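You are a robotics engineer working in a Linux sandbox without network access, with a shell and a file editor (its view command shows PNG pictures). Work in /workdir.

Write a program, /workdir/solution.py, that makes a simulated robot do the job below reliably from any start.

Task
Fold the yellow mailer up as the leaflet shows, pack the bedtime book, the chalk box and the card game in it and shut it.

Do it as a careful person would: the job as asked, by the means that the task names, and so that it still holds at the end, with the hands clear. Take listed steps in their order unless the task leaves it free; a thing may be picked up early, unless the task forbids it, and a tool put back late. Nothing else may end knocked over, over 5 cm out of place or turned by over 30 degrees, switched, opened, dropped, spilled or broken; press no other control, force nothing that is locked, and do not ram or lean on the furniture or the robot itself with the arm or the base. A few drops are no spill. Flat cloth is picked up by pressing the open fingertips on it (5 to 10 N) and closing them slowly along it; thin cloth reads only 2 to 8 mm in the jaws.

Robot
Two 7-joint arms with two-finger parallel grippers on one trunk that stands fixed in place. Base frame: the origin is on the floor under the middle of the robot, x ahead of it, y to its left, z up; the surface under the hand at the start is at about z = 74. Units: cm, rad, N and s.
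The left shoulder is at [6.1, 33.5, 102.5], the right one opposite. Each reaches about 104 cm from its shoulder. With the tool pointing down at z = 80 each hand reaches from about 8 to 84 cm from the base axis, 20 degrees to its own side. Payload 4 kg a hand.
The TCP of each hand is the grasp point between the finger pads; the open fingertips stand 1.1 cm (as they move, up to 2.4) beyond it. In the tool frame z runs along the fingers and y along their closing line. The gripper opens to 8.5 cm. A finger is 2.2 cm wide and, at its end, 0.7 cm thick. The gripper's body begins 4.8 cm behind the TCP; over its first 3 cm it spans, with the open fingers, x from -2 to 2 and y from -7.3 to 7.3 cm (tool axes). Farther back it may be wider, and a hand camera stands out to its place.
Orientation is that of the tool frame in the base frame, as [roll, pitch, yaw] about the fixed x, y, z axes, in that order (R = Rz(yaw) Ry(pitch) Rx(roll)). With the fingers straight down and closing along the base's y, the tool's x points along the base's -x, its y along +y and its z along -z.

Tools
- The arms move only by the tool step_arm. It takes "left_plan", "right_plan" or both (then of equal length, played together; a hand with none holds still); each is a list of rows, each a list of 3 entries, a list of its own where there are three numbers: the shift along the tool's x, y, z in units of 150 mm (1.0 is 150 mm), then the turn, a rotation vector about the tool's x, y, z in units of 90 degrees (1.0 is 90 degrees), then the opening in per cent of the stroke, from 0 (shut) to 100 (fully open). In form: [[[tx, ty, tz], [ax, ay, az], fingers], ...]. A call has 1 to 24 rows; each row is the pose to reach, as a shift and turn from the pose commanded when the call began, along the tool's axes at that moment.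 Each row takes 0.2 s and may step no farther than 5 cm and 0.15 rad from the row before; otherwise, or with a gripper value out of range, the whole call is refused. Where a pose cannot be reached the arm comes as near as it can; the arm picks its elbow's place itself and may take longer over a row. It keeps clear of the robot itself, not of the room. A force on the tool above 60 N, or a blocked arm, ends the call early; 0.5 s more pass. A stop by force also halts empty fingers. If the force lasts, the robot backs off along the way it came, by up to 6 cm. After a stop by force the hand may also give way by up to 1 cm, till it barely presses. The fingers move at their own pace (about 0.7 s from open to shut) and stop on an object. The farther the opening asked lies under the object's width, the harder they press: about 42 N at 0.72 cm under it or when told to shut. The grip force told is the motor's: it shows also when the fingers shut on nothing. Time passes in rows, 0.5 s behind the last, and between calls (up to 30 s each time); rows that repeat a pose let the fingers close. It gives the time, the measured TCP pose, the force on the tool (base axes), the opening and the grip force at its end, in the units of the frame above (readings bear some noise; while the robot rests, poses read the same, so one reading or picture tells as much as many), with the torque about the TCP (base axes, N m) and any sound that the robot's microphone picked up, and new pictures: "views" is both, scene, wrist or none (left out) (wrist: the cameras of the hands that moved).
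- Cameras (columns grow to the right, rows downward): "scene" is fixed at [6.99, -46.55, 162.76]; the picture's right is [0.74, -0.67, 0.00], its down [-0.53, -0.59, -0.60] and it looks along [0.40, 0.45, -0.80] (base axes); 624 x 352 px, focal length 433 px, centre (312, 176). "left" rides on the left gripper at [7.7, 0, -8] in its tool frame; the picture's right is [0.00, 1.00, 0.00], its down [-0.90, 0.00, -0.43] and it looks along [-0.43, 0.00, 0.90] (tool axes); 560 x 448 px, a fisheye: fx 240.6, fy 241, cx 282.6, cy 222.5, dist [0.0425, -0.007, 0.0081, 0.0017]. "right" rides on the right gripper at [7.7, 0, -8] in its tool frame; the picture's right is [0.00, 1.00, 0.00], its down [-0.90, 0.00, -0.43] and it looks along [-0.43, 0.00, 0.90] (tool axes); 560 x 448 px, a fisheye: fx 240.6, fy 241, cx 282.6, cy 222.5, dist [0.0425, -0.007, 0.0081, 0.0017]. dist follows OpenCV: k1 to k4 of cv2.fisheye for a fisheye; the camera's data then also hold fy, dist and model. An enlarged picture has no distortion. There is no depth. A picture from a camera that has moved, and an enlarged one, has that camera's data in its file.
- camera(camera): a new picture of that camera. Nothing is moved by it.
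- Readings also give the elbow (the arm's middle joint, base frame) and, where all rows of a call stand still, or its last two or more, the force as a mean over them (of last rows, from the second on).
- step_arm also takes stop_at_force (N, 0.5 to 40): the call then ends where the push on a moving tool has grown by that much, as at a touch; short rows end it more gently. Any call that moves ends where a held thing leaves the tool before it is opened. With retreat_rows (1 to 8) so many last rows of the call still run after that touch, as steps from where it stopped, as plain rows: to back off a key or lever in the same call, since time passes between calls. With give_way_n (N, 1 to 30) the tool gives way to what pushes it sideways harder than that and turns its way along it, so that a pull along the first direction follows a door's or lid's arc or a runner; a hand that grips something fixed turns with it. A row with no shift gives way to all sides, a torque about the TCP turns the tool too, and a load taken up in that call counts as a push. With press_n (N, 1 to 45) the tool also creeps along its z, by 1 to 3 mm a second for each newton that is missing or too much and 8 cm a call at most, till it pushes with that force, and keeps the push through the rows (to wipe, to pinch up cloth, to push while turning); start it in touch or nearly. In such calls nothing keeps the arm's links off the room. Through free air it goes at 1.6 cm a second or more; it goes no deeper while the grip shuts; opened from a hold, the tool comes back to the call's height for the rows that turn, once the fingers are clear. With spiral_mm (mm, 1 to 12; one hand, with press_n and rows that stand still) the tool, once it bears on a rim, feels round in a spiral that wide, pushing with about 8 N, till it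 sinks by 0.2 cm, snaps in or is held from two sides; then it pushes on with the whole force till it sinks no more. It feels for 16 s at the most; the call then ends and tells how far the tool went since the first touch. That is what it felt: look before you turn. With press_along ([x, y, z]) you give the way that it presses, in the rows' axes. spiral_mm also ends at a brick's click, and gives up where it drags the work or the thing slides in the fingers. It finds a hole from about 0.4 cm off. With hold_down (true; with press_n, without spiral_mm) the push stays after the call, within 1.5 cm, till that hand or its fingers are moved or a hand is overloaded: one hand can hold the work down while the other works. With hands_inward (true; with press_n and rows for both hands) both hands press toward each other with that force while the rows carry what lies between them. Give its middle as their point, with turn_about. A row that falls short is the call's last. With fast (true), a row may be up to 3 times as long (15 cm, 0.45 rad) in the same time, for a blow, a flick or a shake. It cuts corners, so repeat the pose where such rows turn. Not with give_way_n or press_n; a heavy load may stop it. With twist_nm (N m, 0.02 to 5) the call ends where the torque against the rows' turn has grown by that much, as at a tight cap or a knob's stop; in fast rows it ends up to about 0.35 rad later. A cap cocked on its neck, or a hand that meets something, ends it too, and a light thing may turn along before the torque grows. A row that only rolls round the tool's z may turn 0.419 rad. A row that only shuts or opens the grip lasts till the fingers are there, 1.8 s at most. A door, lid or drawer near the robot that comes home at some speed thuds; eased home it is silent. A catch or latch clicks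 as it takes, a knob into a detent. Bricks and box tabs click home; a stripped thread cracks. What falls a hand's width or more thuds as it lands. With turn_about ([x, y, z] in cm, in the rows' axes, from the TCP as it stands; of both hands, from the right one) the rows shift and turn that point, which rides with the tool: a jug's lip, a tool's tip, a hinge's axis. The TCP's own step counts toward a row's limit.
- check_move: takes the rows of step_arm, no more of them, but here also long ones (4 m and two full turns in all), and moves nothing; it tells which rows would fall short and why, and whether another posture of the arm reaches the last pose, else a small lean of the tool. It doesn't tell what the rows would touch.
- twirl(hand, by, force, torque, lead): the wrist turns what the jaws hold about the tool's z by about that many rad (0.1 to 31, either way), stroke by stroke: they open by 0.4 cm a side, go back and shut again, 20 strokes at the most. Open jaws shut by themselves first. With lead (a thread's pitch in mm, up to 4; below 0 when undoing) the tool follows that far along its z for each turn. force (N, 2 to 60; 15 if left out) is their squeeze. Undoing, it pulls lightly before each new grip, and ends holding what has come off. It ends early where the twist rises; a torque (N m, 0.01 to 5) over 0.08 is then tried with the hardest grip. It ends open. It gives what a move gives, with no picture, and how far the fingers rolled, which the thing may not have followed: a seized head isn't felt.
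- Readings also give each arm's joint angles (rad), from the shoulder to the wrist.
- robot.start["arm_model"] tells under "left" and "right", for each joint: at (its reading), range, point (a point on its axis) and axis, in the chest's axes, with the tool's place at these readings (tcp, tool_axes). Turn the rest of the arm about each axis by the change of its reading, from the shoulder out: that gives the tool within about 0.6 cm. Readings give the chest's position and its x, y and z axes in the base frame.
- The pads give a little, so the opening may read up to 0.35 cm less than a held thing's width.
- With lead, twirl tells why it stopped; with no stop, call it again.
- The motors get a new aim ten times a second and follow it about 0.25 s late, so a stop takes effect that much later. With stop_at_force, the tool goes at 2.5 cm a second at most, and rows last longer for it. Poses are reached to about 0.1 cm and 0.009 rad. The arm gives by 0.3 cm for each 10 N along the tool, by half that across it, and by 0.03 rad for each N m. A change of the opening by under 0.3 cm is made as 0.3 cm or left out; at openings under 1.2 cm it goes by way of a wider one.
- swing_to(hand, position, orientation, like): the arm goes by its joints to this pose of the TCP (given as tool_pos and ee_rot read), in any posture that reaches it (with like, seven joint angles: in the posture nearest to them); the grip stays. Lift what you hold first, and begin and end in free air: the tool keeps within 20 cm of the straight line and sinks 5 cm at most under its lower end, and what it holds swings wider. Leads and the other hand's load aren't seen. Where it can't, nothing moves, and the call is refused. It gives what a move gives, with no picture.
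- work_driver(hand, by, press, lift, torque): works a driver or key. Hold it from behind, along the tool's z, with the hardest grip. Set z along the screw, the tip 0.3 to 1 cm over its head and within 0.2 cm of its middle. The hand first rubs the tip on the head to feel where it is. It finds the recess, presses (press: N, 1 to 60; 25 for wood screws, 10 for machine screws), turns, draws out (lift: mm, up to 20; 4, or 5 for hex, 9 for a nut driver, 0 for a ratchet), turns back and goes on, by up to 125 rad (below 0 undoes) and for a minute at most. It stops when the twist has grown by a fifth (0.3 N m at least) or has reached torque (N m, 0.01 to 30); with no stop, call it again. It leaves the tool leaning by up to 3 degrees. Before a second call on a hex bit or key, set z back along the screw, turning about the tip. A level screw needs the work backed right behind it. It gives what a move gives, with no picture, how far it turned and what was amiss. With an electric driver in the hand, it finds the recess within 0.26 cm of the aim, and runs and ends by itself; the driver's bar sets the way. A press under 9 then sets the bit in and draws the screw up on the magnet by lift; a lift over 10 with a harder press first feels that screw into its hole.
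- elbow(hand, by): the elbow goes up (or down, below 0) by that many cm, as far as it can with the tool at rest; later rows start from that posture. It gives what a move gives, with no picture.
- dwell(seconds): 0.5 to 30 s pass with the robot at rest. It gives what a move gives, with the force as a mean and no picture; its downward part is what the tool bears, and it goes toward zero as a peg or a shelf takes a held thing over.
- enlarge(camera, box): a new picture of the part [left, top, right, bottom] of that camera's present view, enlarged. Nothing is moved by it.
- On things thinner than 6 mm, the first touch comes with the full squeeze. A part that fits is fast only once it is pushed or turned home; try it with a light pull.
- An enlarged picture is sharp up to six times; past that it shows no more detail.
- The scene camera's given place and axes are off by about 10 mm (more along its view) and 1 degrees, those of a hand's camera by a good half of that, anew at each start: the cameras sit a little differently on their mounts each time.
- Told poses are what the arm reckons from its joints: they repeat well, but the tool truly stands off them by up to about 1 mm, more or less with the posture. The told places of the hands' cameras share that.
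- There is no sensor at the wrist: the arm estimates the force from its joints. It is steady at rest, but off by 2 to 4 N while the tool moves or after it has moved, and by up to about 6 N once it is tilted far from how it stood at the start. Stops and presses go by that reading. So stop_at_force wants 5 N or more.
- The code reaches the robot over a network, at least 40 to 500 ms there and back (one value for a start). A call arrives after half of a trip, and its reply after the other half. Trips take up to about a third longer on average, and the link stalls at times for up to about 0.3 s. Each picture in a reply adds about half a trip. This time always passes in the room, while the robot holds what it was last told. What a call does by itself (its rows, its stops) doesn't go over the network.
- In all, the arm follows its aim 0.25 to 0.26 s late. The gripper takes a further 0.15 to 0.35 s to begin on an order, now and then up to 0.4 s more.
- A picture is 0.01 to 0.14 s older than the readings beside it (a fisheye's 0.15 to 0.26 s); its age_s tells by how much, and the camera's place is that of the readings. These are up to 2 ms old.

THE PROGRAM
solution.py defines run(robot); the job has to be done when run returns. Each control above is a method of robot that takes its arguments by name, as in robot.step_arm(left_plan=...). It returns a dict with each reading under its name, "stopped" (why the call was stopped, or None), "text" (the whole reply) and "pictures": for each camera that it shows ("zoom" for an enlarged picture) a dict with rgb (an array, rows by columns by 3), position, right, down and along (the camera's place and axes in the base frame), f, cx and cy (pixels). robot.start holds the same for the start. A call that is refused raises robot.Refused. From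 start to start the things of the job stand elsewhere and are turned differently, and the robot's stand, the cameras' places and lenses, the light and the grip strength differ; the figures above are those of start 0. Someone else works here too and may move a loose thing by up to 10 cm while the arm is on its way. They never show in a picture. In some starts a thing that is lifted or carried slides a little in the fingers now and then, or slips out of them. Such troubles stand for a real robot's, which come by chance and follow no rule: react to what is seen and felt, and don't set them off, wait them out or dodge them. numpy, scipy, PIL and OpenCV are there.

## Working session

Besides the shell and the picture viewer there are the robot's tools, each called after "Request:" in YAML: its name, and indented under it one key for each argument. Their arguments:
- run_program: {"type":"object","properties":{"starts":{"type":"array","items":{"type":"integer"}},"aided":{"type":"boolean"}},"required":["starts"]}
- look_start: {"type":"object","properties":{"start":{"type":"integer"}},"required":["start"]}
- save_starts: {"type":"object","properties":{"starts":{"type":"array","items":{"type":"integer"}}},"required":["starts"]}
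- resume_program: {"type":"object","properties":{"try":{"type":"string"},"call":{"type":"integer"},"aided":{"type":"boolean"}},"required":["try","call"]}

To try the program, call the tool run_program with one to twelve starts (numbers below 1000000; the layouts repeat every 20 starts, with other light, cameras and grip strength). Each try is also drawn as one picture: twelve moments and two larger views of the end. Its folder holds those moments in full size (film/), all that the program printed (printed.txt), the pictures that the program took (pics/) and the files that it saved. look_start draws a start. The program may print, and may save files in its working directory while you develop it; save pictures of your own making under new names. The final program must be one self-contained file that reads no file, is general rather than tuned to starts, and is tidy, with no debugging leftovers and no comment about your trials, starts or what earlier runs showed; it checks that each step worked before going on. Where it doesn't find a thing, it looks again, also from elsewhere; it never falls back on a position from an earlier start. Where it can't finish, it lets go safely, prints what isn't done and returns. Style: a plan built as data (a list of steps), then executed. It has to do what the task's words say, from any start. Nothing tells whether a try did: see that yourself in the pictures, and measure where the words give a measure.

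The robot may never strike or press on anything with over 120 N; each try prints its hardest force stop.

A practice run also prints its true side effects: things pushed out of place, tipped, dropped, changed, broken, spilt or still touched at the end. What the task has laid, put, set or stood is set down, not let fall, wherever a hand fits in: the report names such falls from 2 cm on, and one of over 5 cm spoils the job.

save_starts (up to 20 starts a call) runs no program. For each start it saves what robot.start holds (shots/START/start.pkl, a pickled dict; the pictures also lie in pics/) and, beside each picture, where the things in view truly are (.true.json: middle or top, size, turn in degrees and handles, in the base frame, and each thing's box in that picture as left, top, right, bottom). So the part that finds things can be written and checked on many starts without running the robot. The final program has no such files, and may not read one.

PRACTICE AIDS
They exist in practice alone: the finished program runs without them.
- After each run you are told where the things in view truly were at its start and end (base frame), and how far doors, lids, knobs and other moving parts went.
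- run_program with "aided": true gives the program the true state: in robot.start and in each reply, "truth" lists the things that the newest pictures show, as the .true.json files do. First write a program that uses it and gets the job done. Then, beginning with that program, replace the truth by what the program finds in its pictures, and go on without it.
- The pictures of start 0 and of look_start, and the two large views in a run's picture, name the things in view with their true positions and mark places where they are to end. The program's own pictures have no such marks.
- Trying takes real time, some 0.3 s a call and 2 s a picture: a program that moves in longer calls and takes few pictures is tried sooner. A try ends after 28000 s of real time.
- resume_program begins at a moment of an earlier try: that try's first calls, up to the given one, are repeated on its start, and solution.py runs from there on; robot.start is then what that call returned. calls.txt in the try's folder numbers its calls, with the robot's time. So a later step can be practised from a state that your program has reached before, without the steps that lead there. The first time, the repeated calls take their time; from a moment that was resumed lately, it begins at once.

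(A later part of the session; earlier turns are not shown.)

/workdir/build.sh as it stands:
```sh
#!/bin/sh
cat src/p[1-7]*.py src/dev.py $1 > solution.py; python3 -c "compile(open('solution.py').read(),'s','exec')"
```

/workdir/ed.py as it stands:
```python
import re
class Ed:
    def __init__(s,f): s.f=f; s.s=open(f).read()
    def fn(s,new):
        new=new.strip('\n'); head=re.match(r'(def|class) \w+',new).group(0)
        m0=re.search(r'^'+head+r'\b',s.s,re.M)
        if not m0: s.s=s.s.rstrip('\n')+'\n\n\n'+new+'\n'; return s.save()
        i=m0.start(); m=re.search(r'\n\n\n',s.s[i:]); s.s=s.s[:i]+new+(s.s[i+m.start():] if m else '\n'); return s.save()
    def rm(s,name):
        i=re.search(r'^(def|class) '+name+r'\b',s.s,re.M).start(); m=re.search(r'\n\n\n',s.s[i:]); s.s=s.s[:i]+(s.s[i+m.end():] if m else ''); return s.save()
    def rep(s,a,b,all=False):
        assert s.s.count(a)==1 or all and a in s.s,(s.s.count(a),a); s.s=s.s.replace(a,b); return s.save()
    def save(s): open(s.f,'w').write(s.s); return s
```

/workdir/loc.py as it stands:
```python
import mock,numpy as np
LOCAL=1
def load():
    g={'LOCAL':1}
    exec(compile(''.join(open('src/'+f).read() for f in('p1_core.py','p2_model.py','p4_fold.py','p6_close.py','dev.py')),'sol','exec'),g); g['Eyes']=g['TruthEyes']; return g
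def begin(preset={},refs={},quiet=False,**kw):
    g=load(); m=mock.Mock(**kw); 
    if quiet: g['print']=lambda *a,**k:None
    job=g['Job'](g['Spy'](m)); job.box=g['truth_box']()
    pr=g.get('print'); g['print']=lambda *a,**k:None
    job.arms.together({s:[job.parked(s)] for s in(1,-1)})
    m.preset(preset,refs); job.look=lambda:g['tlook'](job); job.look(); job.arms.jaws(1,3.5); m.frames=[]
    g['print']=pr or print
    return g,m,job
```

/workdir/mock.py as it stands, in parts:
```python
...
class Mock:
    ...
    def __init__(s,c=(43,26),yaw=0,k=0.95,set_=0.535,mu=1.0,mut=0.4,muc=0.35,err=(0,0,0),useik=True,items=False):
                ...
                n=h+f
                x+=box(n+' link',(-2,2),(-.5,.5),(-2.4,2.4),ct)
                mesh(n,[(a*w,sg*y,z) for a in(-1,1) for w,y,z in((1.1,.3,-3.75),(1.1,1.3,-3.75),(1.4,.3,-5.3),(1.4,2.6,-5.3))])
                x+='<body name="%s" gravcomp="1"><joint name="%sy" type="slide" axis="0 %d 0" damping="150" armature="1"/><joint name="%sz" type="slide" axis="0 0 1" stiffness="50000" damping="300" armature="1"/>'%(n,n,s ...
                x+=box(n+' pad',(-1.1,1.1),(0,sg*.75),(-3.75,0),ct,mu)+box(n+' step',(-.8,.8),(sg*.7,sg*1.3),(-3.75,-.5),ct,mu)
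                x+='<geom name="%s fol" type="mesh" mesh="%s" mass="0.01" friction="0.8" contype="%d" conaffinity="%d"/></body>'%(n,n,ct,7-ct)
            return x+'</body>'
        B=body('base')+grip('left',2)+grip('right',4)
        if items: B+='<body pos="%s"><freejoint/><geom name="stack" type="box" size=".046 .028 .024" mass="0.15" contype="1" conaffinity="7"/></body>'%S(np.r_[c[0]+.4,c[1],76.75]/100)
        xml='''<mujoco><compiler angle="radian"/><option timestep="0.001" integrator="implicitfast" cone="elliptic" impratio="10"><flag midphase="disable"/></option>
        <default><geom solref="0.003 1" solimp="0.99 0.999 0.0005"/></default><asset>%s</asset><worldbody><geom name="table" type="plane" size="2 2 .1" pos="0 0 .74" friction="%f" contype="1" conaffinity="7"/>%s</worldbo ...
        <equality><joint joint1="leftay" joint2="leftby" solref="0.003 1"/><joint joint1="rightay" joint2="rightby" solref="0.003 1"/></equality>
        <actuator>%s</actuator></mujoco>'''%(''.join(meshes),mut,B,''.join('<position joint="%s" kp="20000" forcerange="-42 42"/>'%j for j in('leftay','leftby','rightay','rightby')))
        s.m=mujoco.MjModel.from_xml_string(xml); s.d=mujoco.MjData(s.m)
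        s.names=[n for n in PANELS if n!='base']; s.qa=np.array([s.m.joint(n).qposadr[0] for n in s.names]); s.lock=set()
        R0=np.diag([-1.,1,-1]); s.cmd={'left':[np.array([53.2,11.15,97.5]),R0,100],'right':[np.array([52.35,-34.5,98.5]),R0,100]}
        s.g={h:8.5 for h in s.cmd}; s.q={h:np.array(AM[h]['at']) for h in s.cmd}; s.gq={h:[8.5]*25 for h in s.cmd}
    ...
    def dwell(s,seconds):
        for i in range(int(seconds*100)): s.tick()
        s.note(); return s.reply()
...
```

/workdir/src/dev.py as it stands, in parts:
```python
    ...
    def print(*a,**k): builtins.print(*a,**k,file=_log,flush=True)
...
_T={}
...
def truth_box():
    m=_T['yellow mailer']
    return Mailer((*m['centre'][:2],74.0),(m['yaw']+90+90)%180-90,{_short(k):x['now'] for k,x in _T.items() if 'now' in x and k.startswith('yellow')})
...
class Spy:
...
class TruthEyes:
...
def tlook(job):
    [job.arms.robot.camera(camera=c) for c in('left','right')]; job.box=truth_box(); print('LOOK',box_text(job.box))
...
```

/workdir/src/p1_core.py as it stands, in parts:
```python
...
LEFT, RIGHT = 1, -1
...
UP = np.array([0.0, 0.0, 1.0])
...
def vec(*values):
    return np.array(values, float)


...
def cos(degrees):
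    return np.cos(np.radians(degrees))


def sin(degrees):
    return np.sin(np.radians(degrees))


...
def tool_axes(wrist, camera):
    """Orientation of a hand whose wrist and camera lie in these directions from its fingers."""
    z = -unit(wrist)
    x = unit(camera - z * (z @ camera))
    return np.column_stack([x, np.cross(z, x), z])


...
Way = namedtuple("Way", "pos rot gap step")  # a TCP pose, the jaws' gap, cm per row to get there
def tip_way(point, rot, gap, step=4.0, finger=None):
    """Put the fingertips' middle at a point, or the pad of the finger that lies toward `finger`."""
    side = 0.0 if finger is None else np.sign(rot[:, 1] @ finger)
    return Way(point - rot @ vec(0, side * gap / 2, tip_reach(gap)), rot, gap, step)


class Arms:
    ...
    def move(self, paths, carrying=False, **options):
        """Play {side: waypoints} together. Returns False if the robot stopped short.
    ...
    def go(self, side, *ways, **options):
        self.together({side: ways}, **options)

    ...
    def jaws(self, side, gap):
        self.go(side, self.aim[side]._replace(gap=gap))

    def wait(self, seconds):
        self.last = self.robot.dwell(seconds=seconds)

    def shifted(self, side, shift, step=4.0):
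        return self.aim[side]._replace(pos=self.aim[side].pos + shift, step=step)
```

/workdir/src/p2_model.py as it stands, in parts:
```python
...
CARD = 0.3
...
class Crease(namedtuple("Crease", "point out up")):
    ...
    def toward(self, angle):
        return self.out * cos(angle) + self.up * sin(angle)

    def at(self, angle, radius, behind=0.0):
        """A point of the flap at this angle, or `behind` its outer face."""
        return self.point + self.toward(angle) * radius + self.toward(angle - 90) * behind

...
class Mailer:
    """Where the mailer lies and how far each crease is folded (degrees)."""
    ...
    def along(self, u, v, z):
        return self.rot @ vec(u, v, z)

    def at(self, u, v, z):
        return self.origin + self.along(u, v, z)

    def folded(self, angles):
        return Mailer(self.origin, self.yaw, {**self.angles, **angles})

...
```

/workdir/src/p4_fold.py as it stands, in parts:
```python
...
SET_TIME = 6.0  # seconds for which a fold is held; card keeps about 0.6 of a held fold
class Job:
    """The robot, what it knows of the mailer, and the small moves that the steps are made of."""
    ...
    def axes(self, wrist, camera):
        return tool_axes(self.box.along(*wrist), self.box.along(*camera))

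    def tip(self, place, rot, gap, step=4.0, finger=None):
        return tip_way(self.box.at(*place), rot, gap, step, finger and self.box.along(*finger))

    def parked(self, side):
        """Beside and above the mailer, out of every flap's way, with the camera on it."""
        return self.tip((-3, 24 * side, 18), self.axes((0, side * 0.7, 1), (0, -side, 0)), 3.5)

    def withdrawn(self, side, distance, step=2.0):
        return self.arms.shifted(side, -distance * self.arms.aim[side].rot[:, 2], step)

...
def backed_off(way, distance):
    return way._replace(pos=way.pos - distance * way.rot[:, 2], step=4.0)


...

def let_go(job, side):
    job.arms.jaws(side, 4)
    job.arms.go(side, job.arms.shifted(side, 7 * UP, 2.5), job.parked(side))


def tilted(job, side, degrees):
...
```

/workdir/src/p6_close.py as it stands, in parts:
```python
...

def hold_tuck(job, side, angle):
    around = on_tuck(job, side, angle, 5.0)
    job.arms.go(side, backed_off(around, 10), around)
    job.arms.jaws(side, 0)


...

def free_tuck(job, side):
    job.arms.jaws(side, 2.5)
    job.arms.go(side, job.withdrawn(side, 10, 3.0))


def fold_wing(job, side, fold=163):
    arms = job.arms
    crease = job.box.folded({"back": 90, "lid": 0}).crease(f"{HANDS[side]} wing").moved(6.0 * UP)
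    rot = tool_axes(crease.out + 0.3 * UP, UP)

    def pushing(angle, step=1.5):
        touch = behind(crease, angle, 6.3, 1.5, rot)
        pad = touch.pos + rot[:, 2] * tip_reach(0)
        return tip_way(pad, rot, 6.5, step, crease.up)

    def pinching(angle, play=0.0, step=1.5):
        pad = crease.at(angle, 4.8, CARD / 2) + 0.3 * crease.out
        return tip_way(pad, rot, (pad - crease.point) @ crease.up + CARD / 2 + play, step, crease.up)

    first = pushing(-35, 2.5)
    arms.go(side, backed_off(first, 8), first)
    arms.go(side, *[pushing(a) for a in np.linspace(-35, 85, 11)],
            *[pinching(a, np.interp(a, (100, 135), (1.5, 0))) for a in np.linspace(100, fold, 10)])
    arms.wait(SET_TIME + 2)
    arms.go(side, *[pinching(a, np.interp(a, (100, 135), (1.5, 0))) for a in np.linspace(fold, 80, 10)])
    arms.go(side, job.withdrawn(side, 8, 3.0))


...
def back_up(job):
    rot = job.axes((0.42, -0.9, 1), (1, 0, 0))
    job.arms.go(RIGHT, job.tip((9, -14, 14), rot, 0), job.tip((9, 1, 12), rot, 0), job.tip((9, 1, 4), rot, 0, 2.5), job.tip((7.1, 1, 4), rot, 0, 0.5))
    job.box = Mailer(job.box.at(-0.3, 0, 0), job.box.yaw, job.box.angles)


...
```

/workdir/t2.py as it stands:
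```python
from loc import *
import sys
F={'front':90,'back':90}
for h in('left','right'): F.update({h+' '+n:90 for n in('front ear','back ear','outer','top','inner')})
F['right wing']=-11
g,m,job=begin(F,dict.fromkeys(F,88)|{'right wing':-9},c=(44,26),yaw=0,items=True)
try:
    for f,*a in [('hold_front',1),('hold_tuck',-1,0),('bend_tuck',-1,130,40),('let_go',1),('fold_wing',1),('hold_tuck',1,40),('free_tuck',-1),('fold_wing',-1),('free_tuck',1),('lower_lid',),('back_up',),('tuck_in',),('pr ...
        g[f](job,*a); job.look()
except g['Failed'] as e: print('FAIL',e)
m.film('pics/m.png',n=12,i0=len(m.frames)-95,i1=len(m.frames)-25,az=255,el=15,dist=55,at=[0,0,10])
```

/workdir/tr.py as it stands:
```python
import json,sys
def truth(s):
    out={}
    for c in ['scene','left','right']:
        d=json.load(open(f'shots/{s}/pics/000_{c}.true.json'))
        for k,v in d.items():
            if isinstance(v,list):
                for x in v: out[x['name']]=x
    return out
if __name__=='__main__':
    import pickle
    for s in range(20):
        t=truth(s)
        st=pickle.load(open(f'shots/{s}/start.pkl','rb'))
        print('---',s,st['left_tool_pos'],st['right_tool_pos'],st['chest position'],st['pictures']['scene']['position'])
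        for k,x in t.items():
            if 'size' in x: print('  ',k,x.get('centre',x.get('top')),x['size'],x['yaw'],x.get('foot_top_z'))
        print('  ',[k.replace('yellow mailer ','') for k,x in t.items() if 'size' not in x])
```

```bash
cd /workdir && python3 - <<'EOF'
from ed import Ed
import json
print([ (x['name'],{k:v for k,v in x.items() if k not in('name','box')}) for x in json.load(open('shots/1/pics/000_scene.true.json')) if x['name'] in('bedtime book','chalk box','card game','gift tray')] if 0 else '')
e=Ed('src/p6_close.py')
e.rm('on_tuck').rm('hold_tuck').rm('free_tuck')
e.fn('''
def bend_tuck(job, fold=110):
    arms = job.arms

    def on_tuck(lid, tuck, gap, step=2.0):
        crease = job.box.folded({"back": 90, "lid": lid}).crease("tuck")
        outward, length = job.box.along(0, RIGHT, 0), crease.toward(tuck)
        return tip_way(crease.at(tuck, 5.0) + 3.3 * outward, tool_axes(outward + 0.9 * length, length), gap, step)

    around = on_tuck(0, 0, 5.0)
    arms.go(RIGHT, backed_off(around, 5), around)
    arms.jaws(RIGHT, 0)
    arms.go(RIGHT, *[on_tuck(*pair, 0) for pair in np.linspace((0, 0), (-15, fold), 15)])
    arms.wait(SET_TIME)
    arms.go(RIGHT, *[on_tuck(*pair, 0) for pair in np.linspace((-15, fold), (0, 0.6 * fold), 6)])
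    let_go(job, RIGHT)


def hold_lid(job, side):
    crease = job.box.crease("tuck")
    outward = job.box.along(0, side, 0)
    around = tip_way(crease.at(0, -0.7) + 4.0 * outward, tool_axes(outward + 0.6 * crease.out, crease.out), 5.0, 2.0)
    job.arms.go(side, backed_off(around, 12), around)
    job.arms.jaws(side, 0)
''')
e=Ed('src/p4_fold.py')
e.fn('''
def let_go(job, side):
    job.arms.jaws(side, 3)
    job.arms.go(side, job.withdrawn(side, 8, 2.5), job.parked(side))
''')
e=Ed('t2.py'); import re
e.s=re.sub(r"in \[\('hold_front.*\]:","in [('hold_lid',1),('fold_wing',-1),('hold_lid',-1),('let_go',1),('fold_wing',1),('hold_front',1),('let_go',-1),('bend_tuck',),('let_go',1),('lower_lid',),('back_up',),('tuck_in',),('press_lid',)]:",e.s).replace('c=(44,26)','c=(47,24)').replace("n=12,i0=len(m.frames)-95,i1=len(m.frames)-25,az=255,el=15,dist=55,at=[0,0,10]","n=20,az=215,el=25,dist=75,at=[0,0,12]"); e.save()
EOF
python3 t2.py | sed 's/f=9. b=.. //; s/lfe=.* lbe=..//; s/lo=.* rbe=..//; s/ro=.*ri=..//' | grep -v LOOK | cut -c1-220; python3 -c "
from tr import *
t=truth(1)
for n in ('bedtime book','chalk box','card game','gift tray'): print(t[n])"
```

```text
[5] hold_lid:4 t6 L[0 0 0] g5.0 e130 (47.0 24.0 0.0 0 t0)   #12  
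[6] hold_lid:5 t7 L[0 0 0] g0.3 e130 (47.0 24.0 0.0 0 t0)   #15 La pad/lid=7 Lb pad/lid=7 La pad/tuck=3 Lb pad/tuck=3 
[9] fold_wing:15 t10 R[0 0 0] g6.5 e106 (47.0 24.0 0.0 0 t0)   #26  
[10] fold_wing:16 t14 R[ 0 -5  0] g1.7 e106 (46.8 24.4 0.1 0 t0) b=88 l=2 rw=160  #49 La pad/lid=10 Lb pad/lid=11 La pad/tuck=7 Lb pad/tuck=8 Rb step/R wing=2 Rb pad/R wing=5 L top/L back ear=1 R top/R back ear=1 Ra pad/
[11] fold_wing:18 t22 L[0 5 0] g0.3 e130 R[ 0 -4  0] g1.7 e106 (46.8 24.4 0.1 0 t0)   #50 La pad/lid=7 Lb pad/lid=7 La pad/tuck=3 Lb pad/tuck=3 
[12] fold_wing:19 t25 R[0 0 0] g6.3 e106 (46.9 24.1 0.0 0 t0) rw=96  #62 Ra pad/lid=5 
[13] fold_wing:20 t26 R[0 0 0] g6.3 e109 (46.9 24.1 0.0 0 t0)   #67  
[16] hold_lid:4 t28 R[0 0 0] g5.0 e123 (46.9 24.1 0.0 0 t0)   #78  
[17] hold_lid:5 t29 R[0 0 0] g0.3 e123 (46.9 24.0 0.0 0 t0)   #81 Ra pad/lid=7 Rb pad/lid=7 Ra pad/tuck=3 Rb pad/tuck=3 
[20] let_go:1 t30 L[0 0 0] g3.0 e130 (46.9 24.0 0.0 0 t0)   #84  
[21] let_go:2 t32 L[0 0 0] g3.5 e135 (46.9 24.0 0.0 0 t0)   #95  
[24] fold_wing:15 t34 L[0 0 0] g6.5 e113 (46.9 24.0 0.0 0 t0)   #106  
[25] fold_wing:16 t39 L[1 6 0] g1.7 e119 (46.7 23.6 0.1 0 t0) lw=160  #129 Ra pad/lid=12 Rb pad/lid=10 Ra pad/tuck=7 Rb pad/tuck=6 La step/L wing=1 La pad/L wing=5 R outer/R back ear=0 L top/L back ear=0 R top/R back ear
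[26] fold_wing:18 t47 L[1 5 0] g1.7 e119 R[ 0 -5  1] g0.3 e123 (46.7 23.6 0.1 0 t0)   #130 Ra pad/lid=7 Rb pad/lid=7 Ra pad/tuck=4 Rb pad/tuck=4 
[27] fold_wing:19 t49 L[0 0 0] g6.3 e118 (46.8 24.0 0.0 0 t0) lw=96  #142  
[28] fold_wing:20 t50 L[0 0 0] g6.3 e117 (46.8 24.0 0.0 0 t0)   #147  
[31] hold_front:3 t54 L[-1  0  0] g4.0 e131 (46.8 24.0 0.0 0 t0)   #164 Lb link/L wing=1 
[32] hold_front:4 t55 L[0 0 0] g0.3 e131 (46.8 24.0 0.0 0 t0) rw=94  #167 La pad/front=6 Lb pad/front=6 
[35] let_go:1 t56 R[0 0 0] g3.0 e123 (46.8 24.0 0.0 0 t0)   #170  
[36] let_go:2 t58 R[0 0 0] g3.5 e138 (46.8 24.0 0.0 0 t0)   #181  
[39] bend_tuck:9 t60 R[0 0 0] g5.0 e131 (46.8 24.0 0.0 0 t0)   #192  
[40] bend_tuck:10 t61 R[ 0 -2  2] g0.3 e131 (46.8 24.0 0.0 0 t0)   #195 La pad/front=9 Lb pad/front=9 Ra pad/tuck=19 Rb pad/tuck=16 
[41] bend_tuck:11 t65 R[-2  3  4] g0.3 e121 (46.9 24.0 0.1 0 t0) l=-8 t=106 rw=83  #212 Ra pad/tuck=14 L top/L back ear=4 R top/R back ear=4 Rb link/R wing=1 
[42] bend_tuck:12 t71 L[ 2 -2  0] g0.3 e131 R[-1  2  3] g0.3 e121 (46.9 24.0 0.0 0 t0)   #213 Ra pad/tuck=10 Rb pad/tuck=9 L top/L back ear=1 R top/R back ear=1 
[43] bend_tuck:13 t72 R[ 0  2 -1] g0.3 e133 (46.8 24.0 0.1 0 t0) l=4 t=64  #221  
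[44] let_go:1 t73 R[0 0 0] g3.0 e133 (46.8 24.0 0.0 0 t0) l=2 t=62  #224  
[45] let_go:2 t76 R[0 0 0] g3.5 e136 (46.8 24.0 0.0 0 t0)   #239  
[48] let_go:1 t77 L[0 0 0] g3.0 e131 (46.8 24.0 0.0 0 t0)   #242  
[49] let_go:2 t80 L[0 0 0] g3.5 e135 (46.8 24.0 0.0 0 t0)   #253  
[52] lower_lid:9 t83 R[0 0 0] g0.0 e124 (46.8 24.0 0.0 0 t0)   #268  
[53] lower_lid:10 t86 R[23  0 59] g-0.0 e129 (40.8 24.1 0.0 -2 t0) b=91 l=26 t=58 lw=94 rt=96 ri=85  #286 Rb step/lid=19 back/L inner=6 back/R inner=5 R outer/R front ear=0 R wing/R inner=132 R outer/R back ear=0 R front
FAIL force 60
{'name': 'bedtime book', 'centre': [53.2, -39.5, 75.3], 'size': [5.6, 8.0, 1.6], 'yaw': 109.0, 'tilt': 0, 'foot_top_z': [74.5, 76.1], 'box': [193, 174, 243, 229]}
{'name': 'chalk box', 'centre': [50.3, -31.2, 75.3], 'size': [9.2, 4.8, 1.6], 'yaw': 19.0, 'tilt': 0, 'foot_top_z': [74.5, 76.1], 'box': [240, 154, 289, 216]}
{'name': 'card game', 'centre': [47.4, -22.9, 75.3], 'size': [8.8, 5.6, 1.6], 'yaw': 19.0, 'tilt': 0, 'foot_top_z': [74.5, 76.1], 'box': [291, 136, 340, 200]}
{'name': 'gift tray', 'centre': [50.3, -31.2, 74.5], 'size': [15.0, 29.0, 1.0], 'yaw': 19.0, 'tilt': 0, 'foot_top_z': [74.0, 75.0], 'box': [174, 115, 358, 245]}
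```

```bash
cd /workdir && python3 - <<'EOF'
from ed import Ed
e=Ed('src/p6_close.py')
e.fn('''
def bend_tuck(job, fold=130):
    arms = job.arms

    def on_tuck(lid, tuck, gap, step=2.0):
        crease = job.box.folded({"back": 90, "lid": lid}).crease("tuck")
        outward, length = job.box.along(0, RIGHT, 0), crease.toward(tuck)
        return tip_way(crease.at(tuck, 3.5) + 5.4 * outward, tool_axes(outward + 0.55 * length, length), gap, step)

    around = on_tuck(0, 0, 5.0)
    arms.go(RIGHT, backed_off(around, 10), around)
    arms.jaws(RIGHT, 0)
    path = [on_tuck(*pair, 0) for pair in np.linspace((0, 0), (-25, fold), 16)]
    arms.go(RIGHT, *path)
    arms.wait(SET_TIME)
    arms.go(RIGHT, *path[::-1])
''')
e.rep('fold=163','fold=168')
e=Ed('src/p4_fold.py').rep('def let_go(job, side):\n    job.arms.jaws(side, 3)','def let_go(job, side, gap=3.0):\n    job.arms.jaws(side, gap)')
EOF
cat > src/p5_pack.py <<'EOF'


# ---------------------------------------------------------------- packing

Gift = namedtuple("Gift", "name length width")
GIFTS = [Gift("bedtime book", 8.0, 5.6), Gift("chalk box", 9.2, 4.8), Gift("card game", 8.8, 5.6)]
THICK = 1.6


def pack(job, level):
    arms, gift = job.arms, GIFTS[level]
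    foot, heading = job.eyes.gift(gift)
    heading = (heading - 15) % 180 + 15
    rot = tool_axes(UP, vec(cos(heading), sin(heading), 0))
    clear, grip = gift.width + 2.0, gift.width - 0.35
    arms.go(RIGHT, tip_way(foot + 16 * UP, rot, clear), tip_way(foot + 4 * UP, rot, clear, 3.0))
    arms.go(RIGHT, tip_way(foot + 0.25 * UP, rot, grip, 1.0)._replace(gap=clear))
    arms.jaws(RIGHT, grip)
    square_on = job.axes((0, 0, 1), (-1, 0, 0))
    floor = CARD + level * THICK + 0.25
    arms.go(RIGHT, arms.shifted(RIGHT, 14 * UP, 2.0), job.tip((0.3, -20, 14), square_on, grip), job.tip((0.3, 0, 14), square_on, grip, 3.0), carrying=True)
    arms.go(RIGHT, job.tip((0.3, 0, floor + 1.5), square_on, grip, 2.0), carrying=True)
    arms.move({RIGHT: [job.tip((0.3, 0, floor - 0.15), square_on, grip, 0.3)]}, stop_at_force=8)
    arms.jaws(RIGHT, gift.width + 1.5)
    arms.go(RIGHT, arms.shifted(RIGHT, (14 - floor) * UP, 2.5), job.tip((0, -20, 16), square_on, clear))
EOF
cat >> src/dev.py <<'EOF'
def truth_gift(name):
    x=_T[name]; return vec(*x['centre'][:2],x['foot_top_z'][0]), x['yaw']+(90 if x['size'][1]>x['size'][0] else 0)
TruthEyes.gift=lambda s,g:truth_gift(g.name)
EOF
cat > e.py <<'EOF'
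def run(robot):
    job=Job(Spy(robot)); a=job.arms; a.last=a.robot.dwell(seconds=0.5); job.box=truth_box()
    try:
        for f,*x in [(pack,0),(pack,1),(pack,2),(hold_front,1),(bend_tuck,),(let_go,1),(hold_lid,1),(let_go,-1),(fold_wing,-1),(hold_lid,-1),(let_go,1),(fold_wing,1),(let_go,1),(let_go,-1,8.5),(lower_lid,),(back_up,),(tuck_in,),(press_lid,)]:
            f(job,*x); tlook(job); A=job.box.angles
    except Failed as e: print('FAIL',e)
EOF
./build.sh e.py
```

```text
(no output)
```

Request:
resume_program:
  try: "029_start1"
  call: 122
  aided: true

```text
start 1: the program ran to its end; ended at 543 s after 98 calls; force stops 0; side effects: none; picture: runs/030_start1/film.png
truly, at the start (base frame, cm): yellow mailer middle [44.3, 11.9, 74.1], turned -119.0 degrees; bedtime book middle [53.2, -39.5, 75.3], turned 109.0 degrees; yellow mailer inside top [44.6, 11.7, 74.3], turned -119.0 degrees; chalk box middle [50.3, -31.2, 75.3], turned 19.0 degrees; card game middle [47.4, -22.9, 75.3], turned 19.0 degrees; yellow mailer back wall middle [52.9, 7.2, 74.1], turned to -0.0 degrees (shut 90.0, open 0.0); gift tray middle [50.3, -31.2, 74.5], turned 19.0 degrees; yellow mailer front wall middle [35.7, 16.6, 74.1], turned to 0.0 degrees (shut 90.0, open 0.0); yellow mailer right outer wall middle [37.8, 0.0, 74.1], turned to 0.0 degrees (shut 90.0, open 0.0); yellow mailer left outer wall middle [50.7, 23.8, 74.1], turned to 0.0 degrees (shut 90.0, open 0.0); yellow mailer right back ear middle [46.9, -3.5, 74.1], turned to 0.0 degrees (shut 90.0, open 0.0); yellow mailer left back ear middle [58.6, 18.1, 74.1], turned to 0.0 degrees (shut 90.0, open 0.0); yellow mailer right front ear middle [29.9, 5.8, 74.1], turned to -0.0 degrees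 (shut 90.0, open 0.0); yellow mailer left front ear middle [41.6, 27.3, 74.1], turned to -0.0 degrees (shut 90.0, open 0.0); yellow mailer right wall top middle [35.9, -3.5, 74.1], turned to 0.0 degrees (shut 90.0, open 0.0); yellow mailer left wall top middle [52.6, 27.3, 74.1], turned to 0.0 degrees (shut 90.0, open 0.0)
truly, at the end (base frame, cm): yellow mailer middle [33.6, 26.5, 74.1], turned -122.0 degrees; bedtime book middle [33.7, 26.3, 75.1], turned -122.0 degrees; yellow mailer inside top [33.9, 26.3, 74.3], turned -122.0 degrees; chalk box middle [33.6, 26.3, 76.7], turned 148.0 degrees; card game middle [33.8, 26.3, 78.3], turned 148.0 degrees; yellow mailer back wall middle [38.7, 23.3, 77.8], turned to 91.0 degrees (shut 90.0, open 0.0); yellow mailer lid middle [37.7, 23.9, 87.3], turned to 9.7 degrees (shut 90.0, open 0.0); yellow mailer right back ear middle [31.4, 16.6, 77.6], turned to 89.6 degrees (shut 90.0, open 0.0); yellow mailer right inner wall middle [28.7, 18.7, 78.0], turned to 98.0 degrees (shut 90.0, open 0.0); yellow mailer right lid wing middle [31.1, 18.3, 86.8], turned to 99.5 degrees (shut 90.0, open 0.0); yellow mailer right wall top middle [28.5, 18.4, 81.5], turned to 81.4 degrees (shut 90.0, open 0.0); yellow mailer right outer wall middle [28.4, 18.1, 77.8], turned to 89.7 degrees (shut 90.0, open 0.0); yellow mailer left lid wing middle [39.8, 32.2, 86.9], turned to 101.5 degrees (shut 90.0, open 0.0); yellow mailer left wall top middle [38.6, 34.6, 81.4], turned to 94.0 degrees (shut 90.0, open 0.0); yellow mailer left outer wall middle [38.8, 34.8, 77.8], turned to 89.7 degrees (shut 90.0, open 0.0); yellow mailer tuck flap middle [34.8, 25.7, 95.5], turned to 34.5 degrees (shut 90.0, open 0.0)
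truly, parts that move: yellow mailer back wall turns from 90 (shut) to 0 (open) degrees: -0 at the start, -0 to 91 on the way, 91 at the end; yellow mailer front wall turns from 90 (shut) to 0 (open) degrees: 0 at the start, 0 to 90.3 on the way, 90.1 at the end; yellow mailer right outer wall turns from 90 (shut) to 0 (open) degrees: 0 at the start, 0 to 90.3 on the way, 89.7 at the end; yellow mailer left outer wall turns from 90 (shut) to 0 (open) degrees: 0 at the start, 0 to 90.3 on the way, 89.7 at the end; yellow mailer right back ear turns from 90 (shut) to 0 (open) degrees: 0 at the start, 0 to 90 on the way, 89.6 at the end; yellow mailer left back ear turns from 90 (shut) to 0 (open) degrees: 0 at the start, 0 to 90 on the way, 89.6 at the end; yellow mailer right front ear turns from 90 (shut) to 0 (open) degrees: -0 at the start, -0 to 90 on the way, 89.6 at the end; yellow mailer left front ear turns from 90 (shut) to 0 (open) degrees: -0 at the start, -0 to 90 on the way, 89.6 at the end
```

```bash
cd /workdir && ./lg 1 250 | sed -E 's/ [lr](fe|be|o|t|i)=[0-9]+//g'
```

```text
runs/030_start1/ 07:34:59
[1] run:1 t319 L[1 2 0] g3.5 e133 R[-2 -2 -1] g3.5 e141 (44.1 25.1 0.0 -2 t0) rw=-10 b=89 f=90  
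[2] pack:6 t323 R[ 0 -1  1] g7.6 e134 (44.1 25.1 0.0 -2 t0)   
[3] pack:7 t325 R[-2  0  1] g7.6 e132 (44.1 25.1 0.0 -2 t0)   
[4] pack:8 t326 R[-2  0  1] g5.6 e132 (44.1 25.1 0.0 -2 t0)   
[5] pack:11 t332 R[-2 -1  0] g5.6 e136 (44.1 25.1 0.0 -2 t0)  
[6] pack:11 t336 R[0 1 0] g5.6 e119 (44.1 25.1 0.0 -2 t0)   
[7] pack:12 t338 R[-2  2  0] g5.6 e116 (44.1 25.1 0.0 -2 t0)   
[8] pack:13 t340 R[-2  1  2] g5.6 e115 (44.1 25.1 0.0 -2 t0)   
[9] pack:14 t341 R[-2  1  1] g7.1 e115 (44.1 25.1 0.0 -2 t0)   
[10] pack:15 t344 R[0 2 0] g7.6 e135 (44.1 25.1 0.0 -2 t0)   
LOOK (44.1 25.1 -2.0) f=90 b=89 rw=-11
[13] pack:6 t351 R[0 0 2] g6.8 e135 (44.1 25.1 0.0 -2 t0)   
[14] pack:7 t353 R[0 1 1] g6.8 e134 (44.1 25.1 0.0 -2 t0)   
[15] pack:8 t354 R[0 1 1] g4.8 e134 (44.1 25.1 0.0 -2 t0)   
[16] pack:11 t360 R[0 1 0] g4.8 e136 (44.1 25.1 0.0 -2 t0)   
[17] pack:11 t363 R[-2  0  0] g4.8 e119 (44.1 25.1 0.0 -2 t0)   
[18] pack:12 t365 R[-1  1  1] g4.8 e117 (44.1 25.1 0.0 -2 t0)   
[19] pack:13 t368 R[-1  1  1] g4.8 e116 (44.1 25.1 0.0 -2 t0)  ["stopped in row 6 (right hand): the force on the tool changed by as much as was asked; the commanded pose now lies on the row's line, as far along as the tool got"] 
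[20] pack:14 t369 R[-1  1  2] g6.3 e116 (44.1 25.1 0.0 -2 t0)   
[21] pack:15 t372 R[-2  0  0] g6.8 e135 (44.1 25.1 0.0 -2 t0)   
LOOK (44.1 25.1 -2.0) f=90 b=89 rw=-11
[24] pack:6 t379 R[0 0 1] g7.6 e136 (44.1 25.1 0.0 -2 t0)   
[25] pack:7 t380 R[0 0 2] g7.6 e134 (44.1 25.1 0.0 -2 t0)   
[26] pack:8 t382 R[0 0 2] g5.6 e134 (44.1 25.1 0.0 -2 t0)   
[27] pack:11 t388 R[-1 -1  0] g5.6 e136 (44.1 25.1 0.0 -2 t0)   
[28] pack:11 t391 R[0 1 0] g5.6 e119 (44.1 25.1 0.0 -2 t0)   
[29] pack:12 t392 R[-1 -1  0] g5.6 e117 (44.1 25.1 0.0 -2 t0)   
[30] pack:13 t395 R[-2  0  0] g5.6 e117 (44.1 25.1 0.0 -2 t0)  ["stopped in row 6 (right hand): the force on the tool changed by as much as was asked; the commanded pose now lies on the row's line, as far along as the tool got"] 
[31] pack:14 t396 R[-2  0  0] g7.1 e117 (44.1 25.1 0.0 -2 t0)   
[32] pack:15 t400 R[-2  0  0] g7.6 e134 (44.1 25.1 0.0 -2 t0)   
LOOK (44.1 25.1 -2.0) f=90 b=89 rw=-11
[35] hold_front:3 t404 L[ 1  2 -2] g4.0 e128 (44.1 25.1 0.0 -2 t0)   
[36] hold_front:4 t406 L[ 2  2 -2] g0.3 e129 (44.0 25.1 0.0 -2 t0)   
LOOK (44.0 25.1 -2.0) f=90 b=89 rw=-11
[39] bend_tuck:9 t411 R[-2 -4 -1] g5.0 e129 (44.0 25.1 0.0 -2 t0)   
[40] bend_tuck:10 t414 R[-1 -2 -1] g0.3 e129 (44.0 25.1 0.1 -2 t0)   
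[41] bend_tuck:12 t418 R[-5  0  2] g0.3 e103 (44.1 25.0 0.1 -2 t0) t=125 l=-14 b=85  
[42] bend_tuck:13 t425 L[ 3  0 -1] g0.3 e129 R[-5  1  2] g0.3 e103 (44.1 25.0 0.1 -3 t0)   
[43] bend_tuck:14 t429 R[-2 -2 -1] g0.3 e129 (43.8 24.9 0.1 -3 t0) t=3 l=-1 b=90  
LOOK (43.9 25.0 -3.0) f=90 b=90 l=-2 t=3 rw=-11
[46] let_go:1 t431 L[ 0  2 -1] g3.0 e129 (43.9 24.8 0.1 -2 t0)   
[47] let_go:2 t434 L[ 1  2 -2] g3.5 e133 (43.8 24.8 0.1 -2 t0)   
LOOK (43.8 24.8 -2.0) f=90 b=90 t=2 rw=-11
[50] hold_lid:4 t439 L[ 0  3 -2] g5.0 e126 (43.8 24.8 0.0 -2 t0)   
[51] hold_lid:5 t440 L[ 1  2 -1] g0.3 e126 (43.8 24.7 0.1 -2 t0) t=1  
LOOK (43.8 24.7 -2.0) f=90 b=91 rw=-11
[54] let_go:1 t443 R[ 0 -2 -1] g3.0 e129 (43.7 24.7 0.0 -2 t0)   
[55] let_go:2 t446 R[ 0 -1  0] g3.5 e141 (43.7 24.7 0.1 -2 t0)   
LOOK (43.7 24.7 -2.0) f=90 b=91 l=-2 rw=-11
[58] fold_wing:15 t449 R[-2 -3 -2] g6.5 e112 (43.7 24.8 0.1 -2 t0)   
[59] fold_wing:16 t454 R[-4 -7 -2] g1.3 e105 (43.5 24.9 0.1 -3 t0) rw=167 t=3  
[60] fold_wing:18 t463 L[ 1  4 -2] g0.3 e126 R[-4 -6 -1] g1.3 e105 (43.5 24.9 0.1 -3 t0)   
[61] fold_wing:19 t466 R[-2 -4 -1] g6.4 e105 (43.5 24.8 0.1 -2 t0) rw=99  
[62] fold_wing:20 t468 R[-3 -3 -2] g6.4 e111 (43.5 24.8 0.1 -2 t0)   
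LOOK (43.5 24.8 -2.0) f=90 b=90 l=-2 t=3 rw=100
[65] hold_lid:4 t471 R[ 0 -2 -1] g5.0 e127 (43.6 24.8 0.1 -2 t0)   
[66] hold_lid:5 t473 R[ 0 -2 -1] g0.3 e128 (43.5 24.8 0.1 -2 t0) t=1  
LOOK (43.5 24.8 -2.0) f=90 b=90 l=-2 rw=100
[69] let_go:1 t475 L[ 1  2 -1] g3.0 e126 (43.3 24.7 0.1 -2 t0)   
[70] let_go:2 t478 L[1 2 0] g3.5 e133 (43.3 24.7 0.1 -1 t0)   
LOOK (43.3 24.7 -1.0) f=90 b=90 l=-2 t=3 rw=100
[73] fold_wing:15 t482 L[ 1  2 -1] g6.5 e111 (43.3 24.7 0.1 -1 t0)   
[74] fold_wing:16 t487 L[ 2  4 -2] g1.0 e116 (42.9 24.5 0.1 -1 t0) lw=170 t=3  
[75] fold_wing:18 t496 L[ 2  4 -2] g1.0 e116 R[-2 -5 -2] g0.3 e128 (42.9 24.5 0.1 -1 t0)   
[76] fold_wing:19 t498 L[ 0  2 -1] g6.4 e115 (43.2 24.7 0.1 -1 t0) lw=101  
[77] fold_wing:20 t501 L[ 0  2 -2] g6.4 e115 (43.3 24.7 0.1 -1 t0)   
LOOK (43.3 24.7 -1.0) f=90 b=90 l=-2 t=3 lw=102 rw=100
[80] let_go:1 t503 L[ 0  2 -1] g3.0 e115 (43.3 24.7 0.1 -1 t0)   
[81] let_go:2 t506 L[2 1 0] g3.5 e134 (43.3 24.7 0.1 -1 t0)   
LOOK (43.3 24.7 -1.0) f=90 b=90 l=-2 t=2 lw=102 rw=100
[84] let_go:1 t508 R[-2 -3  0] g8.5 e128 (43.3 24.7 0.0 -1 t0) t=20  
[85] let_go:2 t511 R[-1 -1 -1] g3.5 e141 (43.3 24.7 0.0 -1 t0)   
LOOK (43.3 24.7 -1.0) f=90 b=90 l=-2 t=20 lw=102 rw=100
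[88] lower_lid:9 t516 R[-1 -2  0] g0.0 e129 (43.3 24.7 0.0 -1 t0) t=28  
[89] lower_lid:10 t520 R[-1 -2  0] g0.0 e132 (33.7 26.4 0.0 -32 t0) l=13 t=34  
[90] lower_lid:11 t527 L[1 2 1] g3.5 e134 R[-1 -2  0] g0.0 e132 (33.7 26.4 0.0 -32 t0)   
[91] lower_lid:12 t531 R[-2 -1  0] g3.5 e141 (33.7 26.4 0.0 -32 t0) l=9  
LOOK (33.7 26.4 -32.0) f=90 b=91 l=10 t=34 lw=102 rw=100
[94] back_up:2 t537 R[-2 -2  0] g0.0 e128 (33.7 26.4 0.0 -32 t0)   
[95] back_up:2 t539 R[ 0 -4  0] g0.0 e129 (33.6 26.5 0.0 -32 t0)   
LOOK (33.6 26.5 -32.0) f=90 b=91 l=10 t=34 lw=102 rw=100
[98] tuck_in:13 t543 L[0 1 0] g8.3 e126 (33.6 26.5 0.0 -32 t0)  ['left hand out of reach, approached as far as the arm can: row 7 (row 7: joint 6 at its end (1 is at the shoulder); short by 3.3 cm and 0.14 rad)'] 
FAIL a pose was out of reach
```

```bash
cd /workdir
sed -i 's/mass="0.15" contype/mass="0.05" contype/' mock.py
python3 - <<'EOF'
from ed import Ed
import re
e=Ed('src/p6_close.py')
e.rm('hold_lid').rm('lower_lid')
e.fn('''
def bend_tuck(job, fold=132):
    arms = job.arms
    around = on_tuck(job, RIGHT, 0, 0, 5.0)
    arms.go(RIGHT, backed_off(around, 10), around)
    arms.jaws(RIGHT, 0)
    arms.go(RIGHT, *[on_tuck(job, RIGHT, *pair, 0) for pair in np.linspace((0, 0), (-25, fold), 16)])
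    arms.wait(SET_TIME)
    arms.go(RIGHT, *[on_tuck(job, RIGHT, *pair, 0) for pair in np.linspace((-25, fold), HELD, 8)])
    arms.go(RIGHT, arms.shifted(RIGHT, -0.4 * UP, 0.2))


HELD = (-4, 68)


def on_tuck(job, side, lid, tuck, gap, step=2.0):
    crease = job.box.folded({"back": 90, "lid": lid}).crease("tuck")
    outward, length = job.box.along(0, side, 0), crease.toward(tuck)
    return tip_way(crease.at(tuck, 3.5) + 5.4 * outward, tool_axes(outward + 0.55 * length, -side * length), gap, step)


def hand_over(job):
    arms = job.arms
    around = on_tuck(job, LEFT, *HELD, 3.0)
    arms.go(LEFT, backed_off(around, 10), around)
    arms.jaws(LEFT, 0)
    arms.go(LEFT, arms.shifted(LEFT, -0.4 * UP, 0.2))
    let_go(job, RIGHT)


def free_tuck(job):
    job.arms.go(LEFT, on_tuck(job, LEFT, 0, 80, 0, 0.4))
    let_go(job, LEFT, 1.6)
''')
e.fn('''
def tuck_in(job, fold=118):
    arms = job.arms

    def astride(lid, tuck, clear=0.0, step=0.6):
        box = job.box.folded({"back": 90, "lid": lid})
        crease = box.crease("tuck")
        on_lid, on_flap = crease.at(0, -4.3, CARD / 2), crease.at(tuck, 4.3, CARD / 2)
        lean = max(-12, lid + tuck / 2 - 90)
        away = box.along(-sin(lean), 0, cos(lean))
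        rot = tool_axes(away + box.along(0, 0.7, 0), box.along(0, -1, 0))
        return tip_way(on_flap + (0.63 + clear) * away + box.along(0, -0.9, 0), rot, np.linalg.norm(on_lid - on_flap), step, box.along(-1, 0, 0))

    lid, tuck = job.box.angles["lid"], job.box.angles["tuck"]
    above = astride(lid, tuck, 3, 4.0)
    arms.go(LEFT, above._replace(pos=above.pos + job.box.along(0, 18, 2)), above, astride(lid, tuck, 0, 1.0))
    arms.go(LEFT, *[astride(a, tuck + 2, 0, 1.0) for a in np.linspace(lid, 42, 10)])
    back_up(job)
    arms.go(LEFT, *[astride(*pair) for pair in np.linspace((42, tuck + 2), (46, fold), 10)])
    arms.go(LEFT, *[astride(a, fold - 0.25 * (a - 46)) for a in np.linspace(46, 63, 6)])
    arms.go(LEFT, *[astride(*pair) for pair in np.linspace((63, fold - 4), (68, 70), 6)], *[astride(*pair) for pair in np.linspace((68, 70), (90, 5), 9)])
    arms.wait(SET_TIME / 2)
    arms.go(LEFT, arms.shifted(LEFT, 3 * UP, 1.0))
''')
e.rep('fold=168','fold=162').rep('job.tip((7.1, 1, 4), rot, 0, 0.5))\n    job.box = Mailer(job.box.at(-0.3, 0, 0), job.box.yaw, job.box.angles)','job.tip((7.35, 1, 4), rot, 0, 0.5))')
e=Ed('t2.py')
e.s=re.sub(r"in \[\('hold_lid.*\]:","in [('hold_front',1),('bend_tuck',),('let_go',1),('fold_wing',1),('hand_over',),('fold_wing',-1),('let_go',-1),('free_tuck',),('tuck_in',),('press_lid',)]:",e.s).replace('items=True','items=True,mut=0.3'); e.save()
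EOF
python3 t2.py | sed 's/f=9. b=.. //; s/lfe=.* lbe=..//; s/lo=.* rbe=..//; s/ro=.*ri=..//' | grep -v LOOK | cut -c1-220
```

```text
[5] hold_front:3 t7 L[0 0 0] g4.0 e132 (47.0 24.0 0.0 0 t0)   #13  
[6] hold_front:4 t8 L[0 0 0] g0.3 e132 (47.0 24.0 0.0 0 t0)   #16 La pad/front=6 Lb pad/front=6 
[9] bend_tuck:3 t10 R[0 0 0] g5.0 e124 (47.0 24.0 0.0 0 t0)   #27  
[10] bend_tuck:4 t11 R[0 0 0] g0.3 e124 (47.0 24.0 0.0 0 t0)   #30 Ra pad/tuck=9 Rb pad/tuck=10 
[11] bend_tuck:5 t15 R[0 3 6] g0.3 e111 (47.1 23.9 0.1 0 t0) b=87 l=-19 t=129  #48 Ra pad/tuck=20 Rb pad/tuck=19 L top/L back ear=2 R top/R back ear=2 
[12] bend_tuck:6 t21 L[ 1 -2  0] g0.3 e132 R[0 2 5] g0.3 e111 (47.1 23.9 0.0 0 t0)   #49 Ra pad/tuck=9 Rb pad/tuck=8 
[13] bend_tuck:7 t23 R[ 0  1 -1] g0.3 e124 (47.0 23.9 0.1 0 t0) b=89 l=-1 t=67  #59 Ra pad/tuck=19 Rb pad/tuck=12 
[14] bend_tuck:8 t23 R[1 3 9] g0.3 e124 (47.0 23.9 0.0 0 t0) b=91 l=-5 t=69  #63  
[17] let_go:1 t24 L[0 0 0] g3.0 e132 (47.0 23.8 0.0 0 t0)   #66 back/L inner=0 back/R inner=0 Ra pad/tuck=12 Rb pad/tuck=10 
[18] let_go:2 t27 L[0 0 0] g3.5 e135 (46.9 23.8 0.0 0 t0)   #77 Ra pad/tuck=18 Rb pad/tuck=15 
[21] fold_wing:15 t29 L[0 0 0] g6.5 e113 (46.9 23.8 0.0 0 t0)   #88 Rb pad/tuck=12 
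[22] fold_wing:16 t33 L[1 6 0] g1.8 e119 (46.6 23.4 0.1 1 t0) lw=158  #111 Ra pad/tuck=19 Rb pad/tuck=15 La step/L wing=1 La pad/L wing=5 Lb pad/lid=3 
[23] fold_wing:18 t41 L[ 1  5 -1] g1.8 e119 R[-1 -4  4] g0.3 e124 (46.7 23.3 0.1 1 t0)   #112 Ra pad/tuck=10 Rb pad/tuck=9 
[24] fold_wing:19 t44 L[0 0 0] g6.3 e118 (46.5 23.7 0.1 1 t0) lw=95  #124 back/L inner=0 back/R inner=0 Lb pad/lid=6 Ra pad/tuck=18 Rb pad/tuck=16 
[25] fold_wing:20 t45 L[0 0 0] g6.3 e117 (46.5 23.7 0.1 1 t0)   #129  
[28] hand_over:3 t49 L[0 0 0] g3.0 e131 (46.6 23.7 0.1 0 t0)   #152  
[29] hand_over:4 t50 L[1 0 4] g0.3 e131 (46.6 23.7 0.0 0 t0)   #155 La pad/tuck=9 Lb pad/tuck=9 Ra pad/tuck=16 
[30] hand_over:5 t51 L[0 0 8] g0.3 e131 (46.6 23.7 0.0 0 t0)   #159 La pad/tuck=18 Lb pad/tuck=14 Rb pad/tuck=15 
[31] let_go:1 t52 R[0 0 0] g3.0 e124 (46.6 23.7 0.0 0 t0)   #162 Lb pad/tuck=11 
[32] let_go:2 t55 R[0 0 0] g3.5 e136 (46.6 23.7 0.0 0 t0)   #177  
[35] fold_wing:15 t57 R[0 0 0] g6.5 e105 (46.6 23.7 0.0 0 t0)   #188  
[36] fold_wing:16 t62 R[ 1 -7 -1] g1.8 e106 (46.3 24.0 0.1 0 t0) rw=159  #211 La pad/tuck=26 Lb pad/tuck=17 Rb step/R wing=2 Rb pad/R wing=7 Ra pad/lid=3 
[37] fold_wing:18 t70 L[-1  4  6] g0.3 e131 R[ 2 -5  0] g1.8 e106 (46.3 24.0 0.1 0 t0)   #212 La pad/tuck=17 Rb pad/R wing=3 
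[38] fold_wing:19 t72 R[0 0 0] g6.3 e106 (46.2 23.8 0.1 0 t0) l=-7 t=71 rw=95  #224 Ra pad/lid=7 La pad/tuck=20 
[39] fold_wing:20 t73 R[0 0 0] g6.3 e109 (46.2 23.8 0.1 0 t0)   #229 Lb pad/tuck=14 
[42] let_go:1 t74 R[0 0 0] g3.0 e109 (46.3 23.7 0.1 0 t0)   #232  
[43] let_go:2 t77 R[0 0 0] g3.5 e138 (46.3 23.7 0.1 0 t0)   #243  
[46] free_tuck:1 t78 L[0 0 0] g0.3 e126 (46.2 23.8 0.0 0 t0) l=-2 t=81 lw=93  #249  
[47] let_go:1 t79 L[0 0 0] g1.6 e126 (46.2 23.8 0.0 0 t0) t=77  #252  
[48] let_go:2 t83 L[0 0 0] g3.5 e135 (46.2 23.8 0.0 0 t0)   #274  
[51] tuck_in:14 t86 L[0 0 0] g7.0 e134 (46.2 23.8 0.0 0 t0)   #288  
[52] tuck_in:15 t90 L[0 0 1] g6.9 e136 (46.2 23.8 0.0 0 t0) l=42  #309 La pad/tuck=1 back/L inner=0 back/R inner=0 
[53] back_up:2 t95 R[0 0 0] g-0.0 e115 (46.2 23.8 0.0 0 t0)   #335  
[54] tuck_in:17 t98 L[-3  0  2] g4.7 e137 (46.3 23.8 0.0 0 t0) l=48 t=113  #347 La pad/tuck=3 Ra pad/back=2 Rb pad/back=2 
[55] tuck_in:18 t100 L[-2  0  1] g5.0 e129 (46.3 23.8 0.0 0 t0) l=64 t=110  #360 Lb pad/lid=0 L outer/L back ear=0 {'left j4': 2.45}
[56] tuck_in:19 t104 L[1 0 2] g8.5 e134 (46.0 23.6 0.0 0 t0) f=87 l=89 t=91  #377 back/L inner=1 back/R inner=1 Lb pad/lid=7 front/tuck=1 L top/L front ear=4 R top/R front ear=4 {'left j4': 2.42}
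[57] tuck_in:20 t107 L[1 0 2] g8.5 e134 R[0 0 0] g-0.0 e115 (46.0 23.6 0.0 0 t0)   #378 Lb pad/lid=2 
[58] tuck_in:21 t108 L[0 0 0] g8.5 e136 (46.0 23.6 0.0 0 t0)   #383  
[61] press_lid:2 t108 L[0 0 0] g4.3 e136 (46.0 23.6 0.0 0 t0)   #386  
[62] press_lid:3 t111 L[ 0  0 15] g-0.0 e134 (46.0 23.6 0.0 0 t0) l=91 t=89  #398 Lb pad/lid=14 base/tuck=6 La pad/lid=1 
[63] press_lid:4 t114 L[ 0  0 15] g-0.0 e134 R[0 0 0] g-0.0 e115 (46.0 23.6 0.0 0 t0) rw=93  #399  
[64] press_lid:5 t117 L[0 0 0] g3.5 e135 (46.0 23.6 0.0 0 t0)   #416 base/tuck=1 Lb pad/lid=3 
[65] press_lid:6 t121 R[0 0 0] g3.5 e139 (46.0 23.6 0.0 0 t0)   #436  
```

```bash
cd /workdir && python3 - <<'EOF'
from ed import Ed
e=Ed('src/p4_fold.py')
e.fn('''
def slide(job, side, goal):
    """Bring the mailer, held by its front wall, square to the robot at this place."""
    at, back = job.arms.aim[side], job.box.rot.T
    job.arms.go(side, Way(goal + back @ (at.pos - job.box.origin), back @ at.rot, at.gap, 0.6))
    job.box = Mailer(goal, 0, job.box.angles)
''')
EOF
cat > e.py <<'EOF'
def run(robot):
    job=Job(Spy(robot)); a=job.arms; a.last=a.robot.dwell(seconds=0.5); job.box=truth_box()
    try:
        for f,*x in [(hold_front,1),(slide,1,vec(48,22,74)),(bend_tuck,),(let_go,1),(fold_wing,1),(hand_over,),(fold_wing,-1),(let_go,-1),(free_tuck,),(tuck_in,),(press_lid,)]:
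            f(job,*x); tlook(job); A=job.box.angles
        a.wait(15); tlook(job)
    except Failed as e: print('FAIL',e)
EOF
./build.sh e.py
```

```text
(no output)
```

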